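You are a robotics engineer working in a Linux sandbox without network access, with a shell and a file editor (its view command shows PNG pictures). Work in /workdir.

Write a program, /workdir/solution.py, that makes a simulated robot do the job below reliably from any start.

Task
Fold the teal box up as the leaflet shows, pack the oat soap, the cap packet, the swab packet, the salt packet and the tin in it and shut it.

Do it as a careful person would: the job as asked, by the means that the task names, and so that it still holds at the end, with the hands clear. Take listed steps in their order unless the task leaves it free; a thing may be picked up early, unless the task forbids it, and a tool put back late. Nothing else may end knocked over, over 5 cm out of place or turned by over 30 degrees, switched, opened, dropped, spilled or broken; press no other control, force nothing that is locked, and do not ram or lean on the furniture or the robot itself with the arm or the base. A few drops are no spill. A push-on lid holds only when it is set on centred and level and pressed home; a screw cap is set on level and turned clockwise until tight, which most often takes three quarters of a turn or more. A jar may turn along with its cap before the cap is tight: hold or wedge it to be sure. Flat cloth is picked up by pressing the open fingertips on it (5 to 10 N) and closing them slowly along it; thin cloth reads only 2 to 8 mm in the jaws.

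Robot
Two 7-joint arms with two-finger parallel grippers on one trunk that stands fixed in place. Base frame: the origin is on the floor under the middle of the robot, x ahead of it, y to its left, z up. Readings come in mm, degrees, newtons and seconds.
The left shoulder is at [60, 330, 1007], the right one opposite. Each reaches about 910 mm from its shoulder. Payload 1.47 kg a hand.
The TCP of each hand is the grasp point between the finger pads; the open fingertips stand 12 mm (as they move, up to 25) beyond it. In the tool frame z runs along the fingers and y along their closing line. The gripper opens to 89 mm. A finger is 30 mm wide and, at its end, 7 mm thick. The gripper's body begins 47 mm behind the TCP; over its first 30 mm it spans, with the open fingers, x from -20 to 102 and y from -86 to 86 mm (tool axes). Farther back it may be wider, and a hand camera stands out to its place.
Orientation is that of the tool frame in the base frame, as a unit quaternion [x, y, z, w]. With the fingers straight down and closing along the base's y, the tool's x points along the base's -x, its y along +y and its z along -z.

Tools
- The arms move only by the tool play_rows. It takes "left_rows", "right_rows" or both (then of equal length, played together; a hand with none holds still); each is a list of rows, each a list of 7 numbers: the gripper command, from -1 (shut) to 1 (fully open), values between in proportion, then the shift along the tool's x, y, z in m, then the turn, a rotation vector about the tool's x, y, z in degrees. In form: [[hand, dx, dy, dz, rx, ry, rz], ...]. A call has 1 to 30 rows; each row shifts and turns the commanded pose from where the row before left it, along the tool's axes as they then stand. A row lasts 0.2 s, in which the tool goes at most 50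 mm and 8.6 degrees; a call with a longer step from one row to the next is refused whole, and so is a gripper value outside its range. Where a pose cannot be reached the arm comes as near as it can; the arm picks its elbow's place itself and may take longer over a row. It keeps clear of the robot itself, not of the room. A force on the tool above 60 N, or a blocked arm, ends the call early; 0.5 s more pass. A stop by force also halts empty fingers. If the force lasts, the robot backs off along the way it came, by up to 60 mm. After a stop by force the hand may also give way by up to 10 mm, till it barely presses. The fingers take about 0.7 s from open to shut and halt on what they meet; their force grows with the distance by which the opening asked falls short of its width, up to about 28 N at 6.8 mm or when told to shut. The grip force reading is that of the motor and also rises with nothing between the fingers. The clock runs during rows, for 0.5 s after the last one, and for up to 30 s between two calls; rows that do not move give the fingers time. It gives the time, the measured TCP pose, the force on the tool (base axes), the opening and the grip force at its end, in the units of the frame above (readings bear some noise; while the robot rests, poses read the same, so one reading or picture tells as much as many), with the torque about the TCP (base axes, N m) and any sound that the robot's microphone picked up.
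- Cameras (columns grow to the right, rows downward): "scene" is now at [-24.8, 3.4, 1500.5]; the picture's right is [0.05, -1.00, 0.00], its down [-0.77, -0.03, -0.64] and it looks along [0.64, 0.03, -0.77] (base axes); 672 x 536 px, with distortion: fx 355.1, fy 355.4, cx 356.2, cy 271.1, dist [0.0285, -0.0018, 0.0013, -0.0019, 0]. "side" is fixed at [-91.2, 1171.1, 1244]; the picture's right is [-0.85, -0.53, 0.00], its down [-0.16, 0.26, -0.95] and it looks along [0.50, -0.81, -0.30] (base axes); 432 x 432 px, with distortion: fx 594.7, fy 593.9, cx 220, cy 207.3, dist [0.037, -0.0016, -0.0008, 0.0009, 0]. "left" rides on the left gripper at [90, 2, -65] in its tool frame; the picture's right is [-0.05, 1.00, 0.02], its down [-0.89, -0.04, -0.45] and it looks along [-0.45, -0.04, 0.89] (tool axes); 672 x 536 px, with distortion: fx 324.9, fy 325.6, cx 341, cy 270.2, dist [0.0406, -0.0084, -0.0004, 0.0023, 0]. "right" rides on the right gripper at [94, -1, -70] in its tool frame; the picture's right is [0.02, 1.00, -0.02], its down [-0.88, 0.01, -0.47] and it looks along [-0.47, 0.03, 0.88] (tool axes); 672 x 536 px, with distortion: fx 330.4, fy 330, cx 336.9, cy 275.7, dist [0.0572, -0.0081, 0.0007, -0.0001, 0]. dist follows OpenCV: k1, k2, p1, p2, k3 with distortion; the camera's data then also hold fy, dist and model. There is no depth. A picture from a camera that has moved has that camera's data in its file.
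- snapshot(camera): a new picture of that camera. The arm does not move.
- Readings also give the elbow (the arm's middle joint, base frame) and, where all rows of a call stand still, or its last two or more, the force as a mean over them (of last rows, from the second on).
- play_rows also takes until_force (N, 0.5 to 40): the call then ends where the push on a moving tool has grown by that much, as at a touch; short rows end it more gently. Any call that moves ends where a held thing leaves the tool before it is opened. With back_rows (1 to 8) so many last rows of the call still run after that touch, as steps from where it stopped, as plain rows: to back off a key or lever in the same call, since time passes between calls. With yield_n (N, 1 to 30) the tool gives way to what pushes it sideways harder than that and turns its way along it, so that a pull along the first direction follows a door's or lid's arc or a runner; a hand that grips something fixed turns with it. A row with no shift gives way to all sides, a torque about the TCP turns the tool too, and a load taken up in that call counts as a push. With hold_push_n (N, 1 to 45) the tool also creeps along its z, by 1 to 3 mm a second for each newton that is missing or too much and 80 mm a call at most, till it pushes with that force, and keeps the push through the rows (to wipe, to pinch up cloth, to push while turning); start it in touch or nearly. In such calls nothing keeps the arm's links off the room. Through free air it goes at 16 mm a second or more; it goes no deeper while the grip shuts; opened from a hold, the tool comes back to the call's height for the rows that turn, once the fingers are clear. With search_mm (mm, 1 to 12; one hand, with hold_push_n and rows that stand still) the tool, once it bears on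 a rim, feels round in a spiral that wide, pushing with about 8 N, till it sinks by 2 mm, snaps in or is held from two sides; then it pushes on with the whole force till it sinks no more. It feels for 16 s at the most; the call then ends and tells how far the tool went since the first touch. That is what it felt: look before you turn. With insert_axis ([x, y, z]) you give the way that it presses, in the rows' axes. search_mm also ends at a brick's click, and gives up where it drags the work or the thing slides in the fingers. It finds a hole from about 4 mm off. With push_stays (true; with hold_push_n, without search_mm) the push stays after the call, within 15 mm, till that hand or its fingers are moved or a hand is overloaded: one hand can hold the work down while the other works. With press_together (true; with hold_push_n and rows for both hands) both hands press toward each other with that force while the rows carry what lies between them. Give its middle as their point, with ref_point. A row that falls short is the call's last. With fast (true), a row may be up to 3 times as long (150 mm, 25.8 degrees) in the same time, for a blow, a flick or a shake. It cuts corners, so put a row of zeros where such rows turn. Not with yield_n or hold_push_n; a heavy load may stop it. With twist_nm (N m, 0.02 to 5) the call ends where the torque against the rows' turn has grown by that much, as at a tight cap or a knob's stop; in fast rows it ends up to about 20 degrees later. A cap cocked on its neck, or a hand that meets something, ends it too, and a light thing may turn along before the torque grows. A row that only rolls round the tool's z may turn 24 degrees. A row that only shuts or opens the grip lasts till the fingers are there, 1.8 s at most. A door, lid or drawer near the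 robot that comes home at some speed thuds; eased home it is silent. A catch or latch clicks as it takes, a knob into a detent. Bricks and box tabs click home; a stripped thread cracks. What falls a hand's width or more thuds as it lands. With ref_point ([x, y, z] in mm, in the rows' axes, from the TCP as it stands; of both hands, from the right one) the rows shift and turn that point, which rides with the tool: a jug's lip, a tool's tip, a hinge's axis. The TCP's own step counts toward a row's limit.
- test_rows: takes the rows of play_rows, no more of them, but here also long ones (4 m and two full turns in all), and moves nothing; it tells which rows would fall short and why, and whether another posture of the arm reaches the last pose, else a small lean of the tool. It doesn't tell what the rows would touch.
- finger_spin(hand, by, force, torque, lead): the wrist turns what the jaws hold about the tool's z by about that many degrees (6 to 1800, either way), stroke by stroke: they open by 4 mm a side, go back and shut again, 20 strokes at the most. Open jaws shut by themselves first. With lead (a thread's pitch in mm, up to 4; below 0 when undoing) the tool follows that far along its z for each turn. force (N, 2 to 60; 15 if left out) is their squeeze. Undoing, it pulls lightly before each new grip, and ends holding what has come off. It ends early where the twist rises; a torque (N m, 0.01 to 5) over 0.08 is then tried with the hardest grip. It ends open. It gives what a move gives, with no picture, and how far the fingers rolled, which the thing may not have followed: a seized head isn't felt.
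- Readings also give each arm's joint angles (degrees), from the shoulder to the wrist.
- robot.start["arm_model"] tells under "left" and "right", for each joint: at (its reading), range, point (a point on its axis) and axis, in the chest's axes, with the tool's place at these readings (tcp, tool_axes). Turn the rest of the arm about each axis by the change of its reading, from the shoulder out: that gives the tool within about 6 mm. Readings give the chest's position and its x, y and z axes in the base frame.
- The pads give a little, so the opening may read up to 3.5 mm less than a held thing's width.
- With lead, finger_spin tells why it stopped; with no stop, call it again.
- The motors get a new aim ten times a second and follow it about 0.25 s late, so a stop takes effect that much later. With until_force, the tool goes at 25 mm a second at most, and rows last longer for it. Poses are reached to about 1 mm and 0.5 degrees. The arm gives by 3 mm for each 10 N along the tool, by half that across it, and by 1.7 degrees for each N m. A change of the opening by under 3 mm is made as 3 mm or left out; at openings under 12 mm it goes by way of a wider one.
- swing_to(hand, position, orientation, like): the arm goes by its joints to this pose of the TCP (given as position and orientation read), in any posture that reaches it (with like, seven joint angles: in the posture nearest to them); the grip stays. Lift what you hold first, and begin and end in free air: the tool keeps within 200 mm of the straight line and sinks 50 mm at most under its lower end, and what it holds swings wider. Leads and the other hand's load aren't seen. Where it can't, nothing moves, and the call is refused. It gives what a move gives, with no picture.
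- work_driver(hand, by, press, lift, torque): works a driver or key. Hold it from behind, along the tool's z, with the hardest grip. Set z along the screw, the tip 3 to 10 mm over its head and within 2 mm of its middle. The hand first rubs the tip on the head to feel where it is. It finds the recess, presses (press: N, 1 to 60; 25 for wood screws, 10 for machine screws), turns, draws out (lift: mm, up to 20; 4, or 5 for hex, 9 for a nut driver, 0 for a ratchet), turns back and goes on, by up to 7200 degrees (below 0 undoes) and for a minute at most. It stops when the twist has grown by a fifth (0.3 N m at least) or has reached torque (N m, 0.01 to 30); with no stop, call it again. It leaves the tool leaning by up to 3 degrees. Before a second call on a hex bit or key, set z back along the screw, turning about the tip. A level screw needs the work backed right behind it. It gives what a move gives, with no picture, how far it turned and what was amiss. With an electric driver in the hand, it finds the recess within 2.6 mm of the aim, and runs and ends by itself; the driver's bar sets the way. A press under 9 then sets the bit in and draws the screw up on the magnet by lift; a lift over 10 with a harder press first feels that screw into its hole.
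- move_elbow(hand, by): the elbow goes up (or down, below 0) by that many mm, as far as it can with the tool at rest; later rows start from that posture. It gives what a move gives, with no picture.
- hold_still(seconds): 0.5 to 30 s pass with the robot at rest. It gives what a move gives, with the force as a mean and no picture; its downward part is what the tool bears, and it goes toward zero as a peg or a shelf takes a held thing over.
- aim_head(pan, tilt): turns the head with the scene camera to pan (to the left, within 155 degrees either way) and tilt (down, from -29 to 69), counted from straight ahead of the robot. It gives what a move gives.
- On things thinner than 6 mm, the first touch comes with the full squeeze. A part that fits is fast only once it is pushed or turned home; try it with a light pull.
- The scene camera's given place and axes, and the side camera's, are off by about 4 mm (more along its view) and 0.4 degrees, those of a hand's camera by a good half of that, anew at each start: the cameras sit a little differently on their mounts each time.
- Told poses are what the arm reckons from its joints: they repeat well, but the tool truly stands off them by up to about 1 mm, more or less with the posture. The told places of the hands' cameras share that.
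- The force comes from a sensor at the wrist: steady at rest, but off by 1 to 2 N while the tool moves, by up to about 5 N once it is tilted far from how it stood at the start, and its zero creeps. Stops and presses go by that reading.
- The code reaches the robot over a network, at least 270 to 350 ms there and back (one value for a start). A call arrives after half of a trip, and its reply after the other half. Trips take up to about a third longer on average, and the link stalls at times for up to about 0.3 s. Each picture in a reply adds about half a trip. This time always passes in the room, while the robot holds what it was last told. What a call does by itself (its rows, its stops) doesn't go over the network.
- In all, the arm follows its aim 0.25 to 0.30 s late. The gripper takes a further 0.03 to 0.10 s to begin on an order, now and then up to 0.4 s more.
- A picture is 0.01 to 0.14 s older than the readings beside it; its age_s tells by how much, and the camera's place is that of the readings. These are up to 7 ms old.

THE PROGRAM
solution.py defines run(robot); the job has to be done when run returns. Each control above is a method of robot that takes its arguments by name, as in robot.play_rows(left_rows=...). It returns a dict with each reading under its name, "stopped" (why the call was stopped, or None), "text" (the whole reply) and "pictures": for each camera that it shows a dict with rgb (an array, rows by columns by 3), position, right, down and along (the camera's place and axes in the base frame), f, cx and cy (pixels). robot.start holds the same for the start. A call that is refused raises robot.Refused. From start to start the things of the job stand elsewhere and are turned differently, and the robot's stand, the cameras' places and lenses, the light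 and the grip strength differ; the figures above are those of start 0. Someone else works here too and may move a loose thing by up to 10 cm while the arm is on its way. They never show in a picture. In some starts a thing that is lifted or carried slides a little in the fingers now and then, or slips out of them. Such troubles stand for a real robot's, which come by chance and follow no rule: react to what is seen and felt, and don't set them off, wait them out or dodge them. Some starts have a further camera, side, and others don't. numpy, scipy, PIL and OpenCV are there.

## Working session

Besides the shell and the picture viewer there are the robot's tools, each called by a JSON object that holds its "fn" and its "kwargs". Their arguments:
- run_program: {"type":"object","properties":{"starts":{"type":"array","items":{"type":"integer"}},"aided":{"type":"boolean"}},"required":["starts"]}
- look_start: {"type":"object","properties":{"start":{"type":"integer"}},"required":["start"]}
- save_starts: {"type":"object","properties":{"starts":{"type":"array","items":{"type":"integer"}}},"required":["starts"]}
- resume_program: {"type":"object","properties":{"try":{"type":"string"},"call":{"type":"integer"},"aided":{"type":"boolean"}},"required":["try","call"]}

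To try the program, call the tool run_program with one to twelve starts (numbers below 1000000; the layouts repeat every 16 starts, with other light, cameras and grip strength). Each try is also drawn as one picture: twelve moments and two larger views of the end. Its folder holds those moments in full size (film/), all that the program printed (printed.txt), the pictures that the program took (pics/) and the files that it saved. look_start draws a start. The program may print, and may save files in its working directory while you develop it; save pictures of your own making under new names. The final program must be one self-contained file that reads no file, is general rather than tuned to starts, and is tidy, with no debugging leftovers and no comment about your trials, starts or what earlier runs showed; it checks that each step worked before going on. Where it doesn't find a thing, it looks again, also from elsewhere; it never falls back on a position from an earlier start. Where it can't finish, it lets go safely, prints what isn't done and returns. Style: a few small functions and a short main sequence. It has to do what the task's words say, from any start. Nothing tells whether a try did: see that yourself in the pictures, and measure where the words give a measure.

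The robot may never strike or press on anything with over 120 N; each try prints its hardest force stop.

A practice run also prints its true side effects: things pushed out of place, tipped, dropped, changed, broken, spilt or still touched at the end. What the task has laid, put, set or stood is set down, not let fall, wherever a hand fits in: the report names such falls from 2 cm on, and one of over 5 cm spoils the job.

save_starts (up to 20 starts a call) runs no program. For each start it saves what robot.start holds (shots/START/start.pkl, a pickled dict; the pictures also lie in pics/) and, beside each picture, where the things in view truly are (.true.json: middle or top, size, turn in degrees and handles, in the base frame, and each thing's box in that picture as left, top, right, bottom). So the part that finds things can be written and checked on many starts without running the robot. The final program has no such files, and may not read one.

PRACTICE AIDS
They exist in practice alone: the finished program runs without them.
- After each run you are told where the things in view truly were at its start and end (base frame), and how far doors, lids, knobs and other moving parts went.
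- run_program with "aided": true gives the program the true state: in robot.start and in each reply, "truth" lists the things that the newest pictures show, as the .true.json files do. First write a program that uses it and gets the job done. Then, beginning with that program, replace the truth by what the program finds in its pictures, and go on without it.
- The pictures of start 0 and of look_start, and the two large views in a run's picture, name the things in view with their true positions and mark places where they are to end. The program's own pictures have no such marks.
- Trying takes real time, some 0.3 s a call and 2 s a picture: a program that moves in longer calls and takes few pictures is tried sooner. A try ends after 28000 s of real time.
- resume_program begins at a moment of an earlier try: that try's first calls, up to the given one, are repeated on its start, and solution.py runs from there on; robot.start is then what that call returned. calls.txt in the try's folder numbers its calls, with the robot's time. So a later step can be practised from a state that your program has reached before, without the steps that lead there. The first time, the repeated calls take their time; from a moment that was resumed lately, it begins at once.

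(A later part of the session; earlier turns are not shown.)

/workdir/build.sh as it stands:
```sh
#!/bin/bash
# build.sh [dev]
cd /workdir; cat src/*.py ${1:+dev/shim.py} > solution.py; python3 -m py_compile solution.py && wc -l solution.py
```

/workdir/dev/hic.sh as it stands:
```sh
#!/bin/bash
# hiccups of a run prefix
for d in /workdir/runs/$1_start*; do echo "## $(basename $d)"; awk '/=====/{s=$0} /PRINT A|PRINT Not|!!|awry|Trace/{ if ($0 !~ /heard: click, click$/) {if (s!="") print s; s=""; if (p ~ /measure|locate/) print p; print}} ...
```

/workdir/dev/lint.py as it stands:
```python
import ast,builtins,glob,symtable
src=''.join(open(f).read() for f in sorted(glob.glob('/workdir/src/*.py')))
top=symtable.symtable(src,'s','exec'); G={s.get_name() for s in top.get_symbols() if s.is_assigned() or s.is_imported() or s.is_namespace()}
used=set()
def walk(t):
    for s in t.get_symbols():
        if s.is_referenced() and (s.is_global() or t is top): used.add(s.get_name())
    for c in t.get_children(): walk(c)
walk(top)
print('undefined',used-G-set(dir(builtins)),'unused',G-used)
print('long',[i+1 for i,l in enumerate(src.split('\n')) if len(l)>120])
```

{"fn": "run_program", "kwargs": {"starts": [433,437,439,440,441,442,443,444], "aided": true}}

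```text
start 433: the program ran to its end; ended at 1432 s after 681 calls; force stops 0; side effects: none; picture: runs/102_start433/film.png
truly, at the start (base frame, mm): teal box middle [609.0, -215.0, 746.0], turned -15.0 degrees; oat soap middle [825.0, 206.0, 755.0], turned 73.0 degrees; teal box inside top [609.0, -213.0, 747.0], turned -15.0 degrees; cap packet middle [539.0, -588.0, 754.0], turned -31.0 degrees; swab packet middle [454.0, -450.0, 754.0], turned 98.0 degrees; salt packet middle [597.0, 237.0, 755.0], turned -133.0 degrees; tin middle [754.0, -457.0, 755.0], turned -32.0 degrees; teal box inner wall middle [565.0, -382.0, 746.0], turned to -0.0 degrees (shut 90.0, open 0.0); teal box wall top middle [572.0, -353.0, 746.0], turned to -0.0 degrees (shut 90.0, open 0.0); teal box left lid wing middle [569.0, 32.0, 746.0], turned to 0.0 degrees (shut 90.0, open 0.0); teal box left back ear middle [531.0, -77.0, 746.0], turned to 0.0 degrees (shut 90.0, open 0.0); teal box left front ear middle [473.0, -297.0, 746.0], turned to -0.0 degrees (shut 90.0, open 0.0); teal box front wall middle [580.0, -325.0, 746.0], turned to -0.0 degrees (shut 90.0, open 0.0); teal box left side middle [502.0, -186.0, 746.0], turned to -0.0 degrees (shut 90.0, open 0.0); teal box lid middle [666.0, 3.0, 746.0], turned to 0.0 degrees (shut 90.0, open 0.0); teal box right front ear middle [687.0, -353.0, 746.0], turned to -0.0 degrees (shut 90.0, open 0.0)
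truly, at the end (base frame, mm): teal box middle [509.0, -124.0, 746.0], turned -6.0 degrees; oat soap middle [456.0, -142.0, 757.0], turned 84.0 degrees; teal box inside top [509.0, -122.0, 747.0], turned -6.0 degrees; cap packet middle [479.0, -75.0, 756.0], turned -96.0 degrees; swab packet middle [545.0, -156.0, 756.0], turned 84.0 degrees; salt packet middle [504.0, -151.0, 757.0], turned -96.0 degrees; tin middle [548.0, -81.0, 757.0], turned -122.0 degrees
truly, parts that move: teal box inner wall turns from 90 (shut) to 0 (open) degrees: -0 at the start, -0 to 103.6 on the way, 91 at the end; teal box wall top turns from 90 (shut) to 0 (open) degrees: -0 at the start, -0.3 to 98.5 on the way, 88.2 at the end; teal box left lid wing turns from 90 (shut) to 0 (open) degrees: 0 at the start, 0 to 163.4 on the way, 95.4 at the end; teal box left back ear turns from 90 (shut) to 0 (open) degrees: 0 at the start, -34.6 to 168.2 on the way, 93.1 at the end; teal box left front ear turns from 90 (shut) to 0 (open) degrees: -0 at the start, -34.7 to 158.3 on the way, 89.6 at the end; teal box front wall turns from 90 (shut) to 0 (open) degrees: -0 at the start, -0 to 90.7 on the way, 89.5 at the end; teal box left side turns from 90 (shut) to 0 (open) degrees: -0 at the start, -0 to 151.7 on the way, 89.3 at the end; teal box lid turns from 90 (shut) to 0 (open) degrees: 0 at the start, -1.5 to 92.1 on the way, 92.1 at the end
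The box is folded, packed and shut.

start 437: the program ran to its end; ended at 1611 s after 796 calls; force stops 0; side effects: none; picture: runs/102_start437/film.png
truly, at the start (base frame, mm): teal box middle [491.0, 7.0, 750.0], turned -21.0 degrees; oat soap middle [637.0, -168.0, 759.0], turned 4.0 degrees; teal box inside top [491.0, 8.0, 751.0], turned -21.0 degrees; cap packet middle [588.0, -345.0, 758.0], turned 9.0 degrees; swab packet middle [476.0, -343.0, 759.0], turned 18.0 degrees; salt packet middle [478.0, 422.0, 759.0], turned 35.0 degrees; tin middle [700.0, 376.0, 758.0], turned 157.0 degrees; teal box inner wall middle [428.0, -154.0, 750.0], turned to -0.0 degrees (shut 90.0, open 0.0); teal box wall top middle [439.0, -127.0, 750.0], turned to -0.0 degrees (shut 90.0, open 0.0); teal box front wall middle [449.0, -100.0, 750.0], turned to -0.0 degrees (shut 90.0, open 0.0); teal box right front ear middle [552.0, -139.0, 750.0], turned to -0.0 degrees (shut 90.0, open 0.0); teal box left front ear middle [347.0, -59.0, 750.0], turned to -0.0 degrees (shut 90.0, open 0.0); teal box left back ear middle [429.0, 153.0, 750.0], turned to 0.0 degrees (shut 90.0, open 0.0); teal box left lid wing middle [479.0, 257.0, 750.0], turned to 0.0 degrees (shut 90.0, open 0.0); teal box back wall middle [532.0, 113.0, 750.0], turned to -0.0 degrees (shut 90.0, open 0.0); teal box lid middle [572.0, 216.0, 750.0], turned to 0.0 degrees (shut 90.0, open 0.0)
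truly, at the end (base frame, mm): teal box middle [410.0, -127.0, 750.0], turned -7.0 degrees; oat soap middle [358.0, -145.0, 761.0], turned 83.0 degrees; teal box inside top [410.0, -126.0, 751.0], turned -7.0 degrees; cap packet middle [383.0, -76.0, 760.0], turned -7.0 degrees; swab packet middle [449.0, -158.0, 761.0], turned 82.0 degrees; salt packet middle [406.0, -155.0, 761.0], turned -96.0 degrees; tin middle [452.0, -82.0, 760.0], turned 63.0 degrees; teal box wall top middle [399.0, -211.0, 804.0], turned to 87.7 degrees (shut 90.0, open 0.0)
truly, parts that move: teal box inner wall turns from 90 (shut) to 0 (open) degrees: -0 at the start, -0 to 105.7 on the way, 91.5 at the end; teal box wall top turns from 90 (shut) to 0 (open) degrees: -0 at the start, -0.2 to 99.4 on the way, 87.7 at the end; teal box front wall turns from 90 (shut) to 0 (open) degrees: -0 at the start, -0 to 91 on the way, 89.5 at the end; teal box right front ear turns from 90 (shut) to 0 (open) degrees: -0 at the start, -37.7 to 150.4 on the way, 89.6 at the end; teal box left front ear turns from 90 (shut) to 0 (open) degrees: -0 at the start, -39.1 to 158.5 on the way, 89.6 at the end; teal box left back ear turns from 90 (shut) to 0 (open) degrees: 0 at the start, -39 to 165.3 on the way, 90.4 at the end; teal box left lid wing turns from 90 (shut) to 0 (open) degrees: 0 at the start, 0 to 161.1 on the way, 94.2 at the end; teal box back wall turns from 90 (shut) to 0 (open) degrees: -0 at the start, -0.3 to 90.6 on the way, 87.9 at the end
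A step went wrong: the jaws missed the tin.
A step went wrong: stopped in row 6 (right hand): the held thing left the tool; the commanded pose is now the measured one.
The box is folded, packed and shut.

start 439: the program ran to its end; ended at 1525 s after 718 calls; force stops 0; side effects: none; picture: runs/102_start439/film.png
truly, at the start (base frame, mm): teal box middle [589.0, 94.0, 738.0], turned -5.0 degrees; oat soap middle [426.0, 431.0, 747.0], turned 139.0 degrees; teal box inside top [589.0, 95.0, 739.0], turned -5.0 degrees; cap packet middle [753.0, 486.0, 746.0], turned 140.0 degrees; swab packet middle [857.0, -94.0, 745.0], turned 34.0 degrees; salt packet middle [691.0, -251.0, 747.0], turned -17.0 degrees; tin middle [517.0, -165.0, 747.0], turned -168.0 degrees; teal box left back ear middle [488.0, 216.0, 738.0], turned to 0.0 degrees (shut 90.0, open 0.0); teal box left lid wing middle [506.0, 330.0, 738.0], turned to 0.0 degrees (shut 90.0, open 0.0); teal box left side middle [478.0, 103.0, 738.0], turned to -0.0 degrees (shut 90.0, open 0.0); teal box back wall middle [598.0, 208.0, 738.0], turned to -0.0 degrees (shut 90.0, open 0.0); teal box lid middle [607.0, 318.0, 738.0], turned to 0.0 degrees (shut 90.0, open 0.0); teal box inner wall middle [574.0, -78.0, 738.0], turned to -0.0 degrees (shut 90.0, open 0.0); teal box left front ear middle [469.0, -11.0, 738.0], turned to -0.0 degrees (shut 90.0, open 0.0); teal box wall top middle [577.0, -49.0, 738.0], turned to -0.0 degrees (shut 90.0, open 0.0); teal box front wall middle [579.0, -20.0, 738.0], turned to -0.0 degrees (shut 90.0, open 0.0)
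truly, at the end (base frame, mm): teal box middle [497.0, -119.0, 738.0], turned 7.0 degrees; oat soap middle [451.0, -149.0, 749.0], turned 96.0 degrees; teal box inside top [497.0, -118.0, 739.0], turned 7.0 degrees; cap packet middle [457.0, -79.0, 748.0], turned 7.0 degrees; salt packet middle [498.0, -146.0, 749.0], turned -83.0 degrees; tin middle [526.0, -69.0, 749.0], turned 153.0 degrees
truly, parts that move: teal box left back ear turns from 90 (shut) to 0 (open) degrees: 0 at the start, -47.2 to 165.5 on the way, 90 at the end; teal box left lid wing turns from 90 (shut) to 0 (open) degrees: 0 at the start, 0 to 163.2 on the way, 95.5 at the end; teal box left side turns from 90 (shut) to 0 (open) degrees: -0 at the start, -0 to 154.5 on the way, 90.4 at the end; teal box back wall turns from 90 (shut) to 0 (open) degrees: -0 at the start, -0 to 90.6 on the way, 87.9 at the end; teal box lid turns from 90 (shut) to 0 (open) degrees: 0 at the start, -1.5 to 93.8 on the way, 93.8 at the end; teal box inner wall turns from 90 (shut) to 0 (open) degrees: -0 at the start, -0 to 105.8 on the way, 91.1 at the end; teal box left front ear turns from 90 (shut) to 0 (open) degrees: -0 at the start, -47.3 to 159.9 on the way, 89.6 at the end; teal box wall top turns from 90 (shut) to 0 (open) degrees: -0 at the start, -0.1 to 100.6 on the way, 88.2 at the end
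The box is folded, packed and shut.

start 440: the program ran to its end; ended at 1503 s after 702 calls; force stops 0; side effects: none; picture: runs/102_start440/film.png
truly, at the start (base frame, mm): teal box middle [576.0, -74.0, 738.0], turned 16.0 degrees; oat soap middle [600.0, -467.0, 747.0], turned -50.0 degrees; teal box inside top [576.0, -73.0, 739.0], turned 16.0 degrees; cap packet middle [456.0, -390.0, 746.0], turned -156.0 degrees; swab packet middle [830.0, 393.0, 746.0], turned 108.0 degrees; salt packet middle [698.0, -293.0, 747.0], turned 106.0 degrees; tin middle [624.0, 461.0, 747.0], turned -101.0 degrees; teal box inner wall middle [623.0, -240.0, 738.0], turned to -0.0 degrees (shut 90.0, open 0.0); teal box wall top middle [615.0, -212.0, 738.0], turned to -0.0 degrees (shut 90.0, open 0.0); teal box left front ear middle [501.0, -214.0, 738.0], turned to -0.0 degrees (shut 90.0, open 0.0); teal box front wall middle [607.0, -184.0, 738.0], turned to -0.0 degrees (shut 90.0, open 0.0); teal box left lid wing middle [416.0, 118.0, 738.0], turned to 0.0 degrees (shut 90.0, open 0.0); teal box lid middle [514.0, 142.0, 738.0], turned to 0.0 degrees (shut 90.0, open 0.0); teal box lid flap middle [485.0, 244.0, 738.0], turned to 0.0 degrees (shut 90.0, open 0.0); teal box right front ear middle [713.0, -154.0, 738.0], turned to -0.0 degrees (shut 90.0, open 0.0); teal box left side middle [470.0, -104.0, 738.0], turned to -0.0 degrees (shut 90.0, open 0.0)
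truly, at the end (base frame, mm): teal box middle [479.0, -123.0, 738.0], turned -2.0 degrees; oat soap middle [432.0, -146.0, 749.0], turned -92.0 degrees; teal box inside top [479.0, -122.0, 739.0], turned -2.0 degrees; cap packet middle [447.0, -76.0, 748.0], turned 177.0 degrees; swab packet middle [519.0, -153.0, 748.0], turned -92.0 degrees; salt packet middle [476.0, -153.0, 749.0], turned 87.0 degrees; tin middle [517.0, -82.0, 749.0], turned 158.0 degrees
truly, parts that move: teal box inner wall turns from 90 (shut) to 0 (open) degrees: -0 at the start, -1.1 to 105 on the way, 90.8 at the end; teal box wall top turns from 90 (shut) to 0 (open) degrees: -0 at the start, -0.1 to 92.3 on the way, 88.5 at the end; teal box left front ear turns from 90 (shut) to 0 (open) degrees: -0 at the start, -36.5 to 155 on the way, 89.6 at the end; teal box front wall turns from 90 (shut) to 0 (open) degrees: -0 at the start, -0 to 91 on the way, 89.5 at the end; teal box left lid wing turns from 90 (shut) to 0 (open) degrees: 0 at the start, 0 to 161.4 on the way, 94.6 at the end; teal box lid turns from 90 (shut) to 0 (open) degrees: 0 at the start, -1.4 to 92.1 on the way, 92.1 at the end; teal box lid flap turns from 90 (shut) to 0 (open) degrees: 0 at the start, 0 to 99 on the way, 87.7 at the end; teal box right front ear turns from 90 (shut) to 0 (open) degrees: -0 at the start, -27.7 to 158.6 on the way, 89.6 at the end
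The box is folded, packed and shut.

start 441: the program ran to its end; ended at 1580 s after 758 calls; force stops 0; side effects: none; picture: runs/102_start441/film.png
truly, at the start (base frame, mm): teal box middle [449.0, -39.0, 751.0], turned -33.0 degrees; oat soap middle [455.0, 338.0, 760.0], turned -133.0 degrees; teal box inside top [450.0, -38.0, 752.0], turned -33.0 degrees; cap packet middle [406.0, -273.0, 759.0], turned 86.0 degrees; swab packet middle [621.0, -317.0, 759.0], turned -74.0 degrees; salt packet middle [375.0, 253.0, 760.0], turned 125.0 degrees; tin middle [541.0, -389.0, 759.0], turned 123.0 degrees; teal box left back ear middle [419.0, 116.0, 751.0], turned to 0.0 degrees (shut 90.0, open 0.0); teal box back wall middle [512.0, 56.0, 751.0], turned to -0.0 degrees (shut 90.0, open 0.0); teal box left lid wing middle [490.0, 208.0, 751.0], turned to 0.0 degrees (shut 90.0, open 0.0); teal box lid middle [573.0, 149.0, 751.0], turned to 0.0 degrees (shut 90.0, open 0.0); teal box left side middle [357.0, 22.0, 751.0], turned to -0.0 degrees (shut 90.0, open 0.0); teal box right back ear middle [604.0, -5.0, 751.0], turned to 0.0 degrees (shut 90.0, open 0.0); teal box right lid wing middle [660.0, 96.0, 751.0], turned to 0.0 degrees (shut 90.0, open 0.0); teal box lid flap middle [631.0, 238.0, 751.0], turned to 0.0 degrees (shut 90.0, open 0.0); teal box inner wall middle [355.0, -183.0, 751.0], turned to -0.0 degrees (shut 90.0, open 0.0)
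truly, at the end (base frame, mm): teal box middle [429.0, -123.0, 751.0], turned -2.0 degrees; oat soap middle [383.0, -146.0, 762.0], turned 89.0 degrees; teal box inside top [429.0, -122.0, 752.0], turned -2.0 degrees; cap packet middle [396.0, -77.0, 761.0], turned 89.0 degrees; swab packet middle [471.0, -154.0, 761.0], turned -92.0 degrees; salt packet middle [431.0, -150.0, 762.0], turned 89.0 degrees; tin middle [466.0, -77.0, 761.0], turned 113.0 degrees
truly, parts that move: teal box left back ear turns from 90 (shut) to 0 (open) degrees: 0 at the start, -49.8 to 154.9 on the way, 89.6 at the end; teal box back wall turns from 90 (shut) to 0 (open) degrees: -0 at the start, -0 to 90.5 on the way, 89.2 at the end; teal box left lid wing turns from 90 (shut) to 0 (open) degrees: 0 at the start, 0 to 160.1 on the way, 93.7 at the end; teal box lid turns from 90 (shut) to 0 (open) degrees: 0 at the start, -1.3 to 90.6 on the way, 90.6 at the end; teal box left side turns from 90 (shut) to 0 (open) degrees: -0 at the start, -0 to 155.1 on the way, 90.9 at the end; teal box right back ear turns from 90 (shut) to 0 (open) degrees: 0 at the start, -27.7 to 158.7 on the way, 89.6 at the end; teal box right lid wing turns from 90 (shut) to 0 (open) degrees: 0 at the start, 0 to 164.3 on the way, 96.1 at the end; teal box lid flap turns from 90 (shut) to 0 (open) degrees: 0 at the start, 0 to 103.9 on the way, 89.4 at the end
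A step went wrong: stopped in row 30 (left hand): the held thing left the tool; the commanded pose is now the measured one.
The box is folded, packed and shut.

start 442: the program ran to its end; ended at 1535 s after 703 calls; force stops 0; side effects: none; picture: runs/102_start442/film.png
truly, at the start (base frame, mm): teal box middle [622.0, -184.0, 745.0], turned 43.0 degrees; oat soap middle [512.0, -521.0, 754.0], turned 0.0 degrees; teal box inside top [621.0, -183.0, 746.0], turned 43.0 degrees; cap packet middle [481.0, -383.0, 753.0], turned -131.0 degrees; swab packet middle [717.0, 244.0, 754.0], turned -178.0 degrees; salt packet middle [537.0, -452.0, 755.0], turned -37.0 degrees; tin middle [617.0, 216.0, 754.0], turned 167.0 degrees; teal box left front ear middle [619.0, -342.0, 745.0], turned to -0.0 degrees (shut 90.0, open 0.0); teal box lid flap middle [397.0, 59.0, 745.0], turned to -0.0 degrees (shut 90.0, open 0.0); teal box left side middle [541.0, -259.0, 745.0], turned to -0.0 degrees (shut 90.0, open 0.0); teal box lid middle [469.0, -19.0, 745.0], turned to -0.0 degrees (shut 90.0, open 0.0); teal box left lid wing middle [392.0, -85.0, 745.0], turned to 0.0 degrees (shut 90.0, open 0.0); teal box right lid wing middle [541.0, 53.0, 745.0], turned to 0.0 degrees (shut 90.0, open 0.0); teal box left back ear middle [464.0, -175.0, 745.0], turned to 0.0 degrees (shut 90.0, open 0.0); teal box front wall middle [700.0, -267.0, 745.0], turned to -0.0 degrees (shut 90.0, open 0.0); teal box wall top middle [720.0, -289.0, 745.0], turned to -0.0 degrees (shut 90.0, open 0.0)
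truly, at the end (base frame, mm): teal box middle [546.0, -123.0, 745.0], turned -7.0 degrees; oat soap middle [494.0, -144.0, 756.0], turned 83.0 degrees; teal box inside top [547.0, -122.0, 746.0], turned -7.0 degrees; cap packet middle [517.0, -78.0, 755.0], turned 173.0 degrees; swab packet middle [583.0, -158.0, 756.0], turned 83.0 degrees; salt packet middle [540.0, -153.0, 757.0], turned -97.0 degrees; tin middle [584.0, -87.0, 756.0], turned 69.0 degrees
truly, parts that move: teal box left front ear turns from 90 (shut) to 0 (open) degrees: -0 at the start, -46.1 to 158.2 on the way, 89.6 at the end; teal box lid flap turns from 90 (shut) to 0 (open) degrees: -0 at the start, -0 to 103.9 on the way, 86.9 at the end; teal box left side turns from 90 (shut) to 0 (open) degrees: -0 at the start, -0 to 154.2 on the way, 90.4 at the end; teal box lid turns from 90 (shut) to 0 (open) degrees: -0 at the start, -1.5 to 93 on the way, 93 at the end; teal box left lid wing turns from 90 (shut) to 0 (open) degrees: 0 at the start, 0 to 163 on the way, 95.6 at the end; teal box right lid wing turns from 90 (shut) to 0 (open) degrees: 0 at the start, 0 to 159.7 on the way, 93.4 at the end; teal box left back ear turns from 90 (shut) to 0 (open) degrees: 0 at the start, -46 to 167 on the way, 92.1 at the end; teal box front wall turns from 90 (shut) to 0 (open) degrees: -0 at the start, -0 to 90.7 on the way, 89.5 at the end
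The box is folded, packed and shut.

start 443: the program ran to its end; ended at 1494 s after 684 calls; force stops 0; side effects: none; picture: runs/102_start443/film.png
truly, at the start (base frame, mm): teal box middle [623.0, -165.0, 747.0], turned -11.0 degrees; oat soap middle [715.0, -483.0, 757.0], turned 41.0 degrees; teal box inside top [623.0, -164.0, 748.0], turned -11.0 degrees; cap packet middle [649.0, 335.0, 755.0], turned 110.0 degrees; swab packet middle [434.0, -415.0, 755.0], turned 84.0 degrees; salt packet middle [518.0, 259.0, 756.0], turned -10.0 degrees; tin middle [492.0, -392.0, 755.0], turned 41.0 degrees; teal box left front ear middle [493.0, -255.0, 747.0], turned to -0.0 degrees (shut 90.0, open 0.0); teal box inner wall middle [589.0, -334.0, 747.0], turned to -0.0 degrees (shut 90.0, open 0.0); teal box wall top middle [595.0, -306.0, 747.0], turned to -0.0 degrees (shut 90.0, open 0.0); teal box front wall middle [601.0, -277.0, 747.0], turned to -0.0 degrees (shut 90.0, open 0.0); teal box left side middle [515.0, -143.0, 747.0], turned to -0.0 degrees (shut 90.0, open 0.0); teal box left back ear middle [537.0, -32.0, 747.0], turned to 0.0 degrees (shut 90.0, open 0.0); teal box left lid wing middle [569.0, 79.0, 747.0], turned to 0.0 degrees (shut 90.0, open 0.0); teal box right front ear middle [709.0, -298.0, 747.0], turned to -0.0 degrees (shut 90.0, open 0.0); teal box lid middle [667.0, 55.0, 747.0], turned to 0.0 degrees (shut 90.0, open 0.0)
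truly, at the end (base frame, mm): teal box middle [534.0, -122.0, 747.0], turned -4.0 degrees; oat soap middle [482.0, -141.0, 759.0], turned 86.0 degrees; teal box inside top [534.0, -121.0, 748.0], turned -4.0 degrees; cap packet middle [501.0, -72.0, 757.0], turned -4.0 degrees; swab packet middle [572.0, -152.0, 757.0], turned 86.0 degrees; salt packet middle [529.0, -147.0, 758.0], turned -94.0 degrees; tin middle [572.0, -75.0, 757.0], turned -35.0 degrees
truly, parts that move: teal box left front ear turns from 90 (shut) to 0 (open) degrees: -0 at the start, -34.2 to 158.2 on the way, 89.6 at the end; teal box inner wall turns from 90 (shut) to 0 (open) degrees: -0 at the start, -0 to 104.8 on the way, 90.7 at the end; teal box wall top turns from 90 (shut) to 0 (open) degrees: -0 at the start, -0.1 to 96.5 on the way, 88.5 at the end; teal box front wall turns from 90 (shut) to 0 (open) degrees: -0 at the start, -0 to 90.7 on the way, 89.5 at the end; teal box left side turns from 90 (shut) to 0 (open) degrees: -0 at the start, -0 to 151.6 on the way, 89.3 at the end; teal box left back ear turns from 90 (shut) to 0 (open) degrees: 0 at the start, -34.2 to 156.5 on the way, 89.6 at the end; teal box left lid wing turns from 90 (shut) to 0 (open) degrees: 0 at the start, 0 to 161.1 on the way, 94.5 at the end; teal box right front ear turns from 90 (shut) to 0 (open) degrees: -0 at the start, -27.7 to 158.6 on the way, 89.6 at the end
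The box is folded, packed and shut.

start 444: the program ran to its end; ended at 1509 s after 718 calls; force stops 0; side effects: none; picture: runs/102_start444/film.png
truly, at the start (base frame, mm): teal box middle [436.0, -2.0, 747.0], turned 2.0 degrees; oat soap middle [665.0, -271.0, 756.0], turned 60.0 degrees; teal box inside top [436.0, -1.0, 748.0], turned 2.0 degrees; cap packet middle [547.0, 392.0, 755.0], turned 48.0 degrees; swab packet middle [532.0, -316.0, 755.0], turned 29.0 degrees; salt packet middle [751.0, -38.0, 755.0], turned 144.0 degrees; tin middle [474.0, 375.0, 755.0], turned 161.0 degrees; teal box lid middle [430.0, 222.0, 747.0], turned to 0.0 degrees (shut 90.0, open 0.0); teal box left lid wing middle [328.0, 224.0, 747.0], turned to 0.0 degrees (shut 90.0, open 0.0); teal box back wall middle [433.0, 112.0, 747.0], turned to -0.0 degrees (shut 90.0, open 0.0); teal box right lid wing middle [531.0, 229.0, 747.0], turned to 0.0 degrees (shut 90.0, open 0.0); teal box lid flap middle [427.0, 329.0, 747.0], turned to 0.0 degrees (shut 90.0, open 0.0); teal box left back ear middle [323.0, 108.0, 747.0], turned to 0.0 degrees (shut 90.0, open 0.0); teal box right back ear middle [543.0, 114.0, 747.0], turned to 0.0 degrees (shut 90.0, open 0.0); teal box left front ear middle [329.0, -119.0, 747.0], turned to -0.0 degrees (shut 90.0, open 0.0); teal box front wall middle [439.0, -116.0, 747.0], turned to -0.0 degrees (shut 90.0, open 0.0)
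truly, at the end (base frame, mm): teal box middle [440.0, -120.0, 747.0], turned 4.0 degrees; oat soap middle [394.0, -147.0, 758.0], turned 94.0 degrees; teal box inside top [440.0, -119.0, 748.0], turned 4.0 degrees; cap packet middle [404.0, -74.0, 757.0], turned -86.0 degrees; swab packet middle [484.0, -146.0, 757.0], turned 94.0 degrees; salt packet middle [442.0, -148.0, 757.0], turned 94.0 degrees; tin middle [473.0, -70.0, 757.0], turned -7.0 degrees
truly, parts that move: teal box lid turns from 90 (shut) to 0 (open) degrees: 0 at the start, -1.5 to 93.8 on the way, 93.8 at the end; teal box left lid wing turns from 90 (shut) to 0 (open) degrees: 0 at the start, 0 to 164 on the way, 95.7 at the end; teal box back wall turns from 90 (shut) to 0 (open) degrees: -0 at the start, -0.3 to 90.6 on the way, 87.9 at the end; teal box right lid wing turns from 90 (shut) to 0 (open) degrees: 0 at the start, 0 to 163.4 on the way, 95.7 at the end; teal box lid flap turns from 90 (shut) to 0 (open) degrees: 0 at the start, 0 to 104.6 on the way, 86.2 at the end; teal box left back ear turns from 90 (shut) to 0 (open) degrees: 0 at the start, -51.3 to 161.1 on the way, 91.1 at the end; teal box right back ear turns from 90 (shut) to 0 (open) degrees: 0 at the start, -27.7 to 163.9 on the way, 90.3 at the end; teal box left front ear turns from 90 (shut) to 0 (open) degrees: -0 at the start, -51.4 to 157.2 on the way, 89.6 at the end
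The box is folded, packed and shut.
```

```bash
cd /workdir; dev/hic.sh 102 200; for d in runs/102_*; do tail -1 $d/log.txt; done; cat dev/seat.py; python3 dev/seat.py 102
```

```text
## 102_start433
[467] ===== pack oat soap
[473] grasp awry 63 20 room 30 [ 0.   0.  13.9] 85
## 102_start437
[102] ===== clear_away tin
[115] PRINT the jaws missed the tin. |  ['clear_away', 'move_thing', 'move_thing', 'pick_up']
[603] ===== pack swab packet
[613]   !! ['move_thing', 'carry'] stopped in row 6 (right hand): the held thing left the tool
[613]   !! ['move_thing', 'carry'] stopped in row 6 (right hand): the held thing left the tool
[616] PRINT stopped in row 6 (right hand): the held thing left the tool. | fS=90 fFE=90 fBE=93 FW=90 WT=88 IW=92 nS=90 nFE=90 nBE=93 ['pack', 'move_thing', 'move_thing', 'carry', 'follow', 'follow']
## 102_start439
[44] ===== clear_away cap packet
[48] grasp awry 50 5 room 30 [ 0.   0.  16.2] 72
[556] ===== pack swab packet
[560] grasp awry 33 35 room 21.2 [ 0.   0.  18.1] 55
## 102_start440
[531] ===== pack swab packet
[537] grasp awry 74 40 room 30 [ 0.   0.  11.1] 89
## 102_start441
[526] ===== pack oat soap
[538]   !! ['move_thing', 'carry'] stopped in row 30 (left hand): the held thing left the tool
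[538]   !! ['move_thing', 'carry'] stopped in row 30 (left hand): the held thing left the tool
[541] PRINT stopped in row 30 (left hand): the held thing left the tool. | fS=89 fBE=91 BW=32 fW=96 FL=51 nBE=89 nW=94 ['pack', 'move_thing', 'move_thing', 'carry', 'follow', 'follow']
## 102_start442
## 102_start443
## 102_start444
[576] ===== pack salt packet
[580] grasp awry 54 15 room 30 [ 0.   0.  15.5] 76
[681 t1431] END fS=90 fBE=92 WT=88 BW=88 LID=92 fW=96 nS=89 nBE=93 nW=95
[796 t1610] END fS=90 fBE=90 WT=88 BW=88 LID=94 fW=94 nS=90 nBE=90 nW=94
[718 t1524] END fS=90 fBE=90 WT=88 BW=88 LID=94 fW=96 nS=90 nBE=90 nW=96
[702 t1502] END fFE=90 FW=90 WT=88 IW=91 LID=92 fW=94 FL=88 nFE=90 nW=95
[758 t1579] END fFE=90 FW=90 WT=87 IW=93 LID=91 fW=96 FL=89 nFE=90 nW=94
[703 t1534] END fS=89 fBE=92 WT=87 BW=88 LID=93 fW=93 nS=90 nBE=92 nW=96
[684 t1493] END fFE=90 FW=90 WT=88 IW=91 LID=91 fW=96 FL=89 nFE=90 nW=94
[718 t1508] END fS=90 fBE=90 WT=86 BW=88 LID=94 fW=96 nS=91 nBE=91 nW=96
import re,sys,glob,numpy as np,collections
D=collections.defaultdict(list)
for p in sys.argv[1:]:
  for d in sorted(glob.glob(f'/workdir/runs/{p}_start*')):
    slot=None
    for l in open(d+'/log.txt'):
        if 'PRINT' in l or 'awry' in l: slot=None; bad='awry' in l
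        if m:=re.search(r'\] slot \[([^\]]*)\]',l): slot=np.array(m[1].split(),float)
        if (m:=re.search(r'found ([a-z ]+) [\d.]+ \[[^\]]*\] \[([^\]]*)\] (-?\d+)',l)) and slot is not None:
            e=np.array(m[2].split(),float)-slot; slot=None
            if abs(e).max()<30: D[m[1]].append((*e[:2],(int(m[3])+45)%90-45))
np.set_printoptions(precision=1,suppress=True,linewidth=200)
for k,v in D.items():
    v=np.array(v); print(k,len(v),'mean',v.mean(0),'sd',v.std(0),'x ext',np.sort(v[:,0])[[0,1,-3,-2,-1]],'y ext',np.sort(v[:,1])[[0,1,-2,-1]])
oat soap 8 mean [-0.1 -0.2  0.8] sd [1.4 0.8 0.8] x ext [-2.  -1.5  0.   1.9  2.3] y ext [-1.7 -1.2  0.6  0.9]
cap packet 8 mean [-1.6  0.8  0.6] sd [1.1 1.8 1.1] x ext [-3.3 -2.4 -1.3 -0.2  0.1] y ext [-2.3 -0.7  2.8  3.6]
swab packet 8 mean [ 1.6  0.2 -0.1] sd [1.2 0.7 0.9] x ext [-0.3  0.8  2.6  2.7  3.6] y ext [-1.1 -0.1  0.9  1.3]
salt packet 8 mean [-0.7 -0.1  0.2] sd [1.3 1.2 1.2] x ext [-2.9 -2.  -0.3 -0.1  1.6] y ext [-1.9 -1.1  1.3  2.2]
tin 8 mean [ 1.   1.7 -2. ] sd [ 1.4  1.4 29.7] x ext [-0.6 -0.1  1.1  2.8  3.8] y ext [-0.8 -0.7  2.8  2.8]
```

```bash
cd /workdir && grep -A1 "check_on swab" runs/102_start439/log.txt; ./build.sh; python3 dev/lint.py; rm -rf tmp/src_103; cp -r src tmp/src_103; md5sum solution.py
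```

```text
[652 t1382] ===== check_on swab packet
[656 t1392] found swab packet 1.0 [  0.9   0.5 -10. ] [ 41.8 -28.9  -0.8] -91
1442 solution.py
undefined set() unused {'mirrored', 'run'}
long []
92fe739e59d11801e7d4db68f5b2e8ac  solution.py
```

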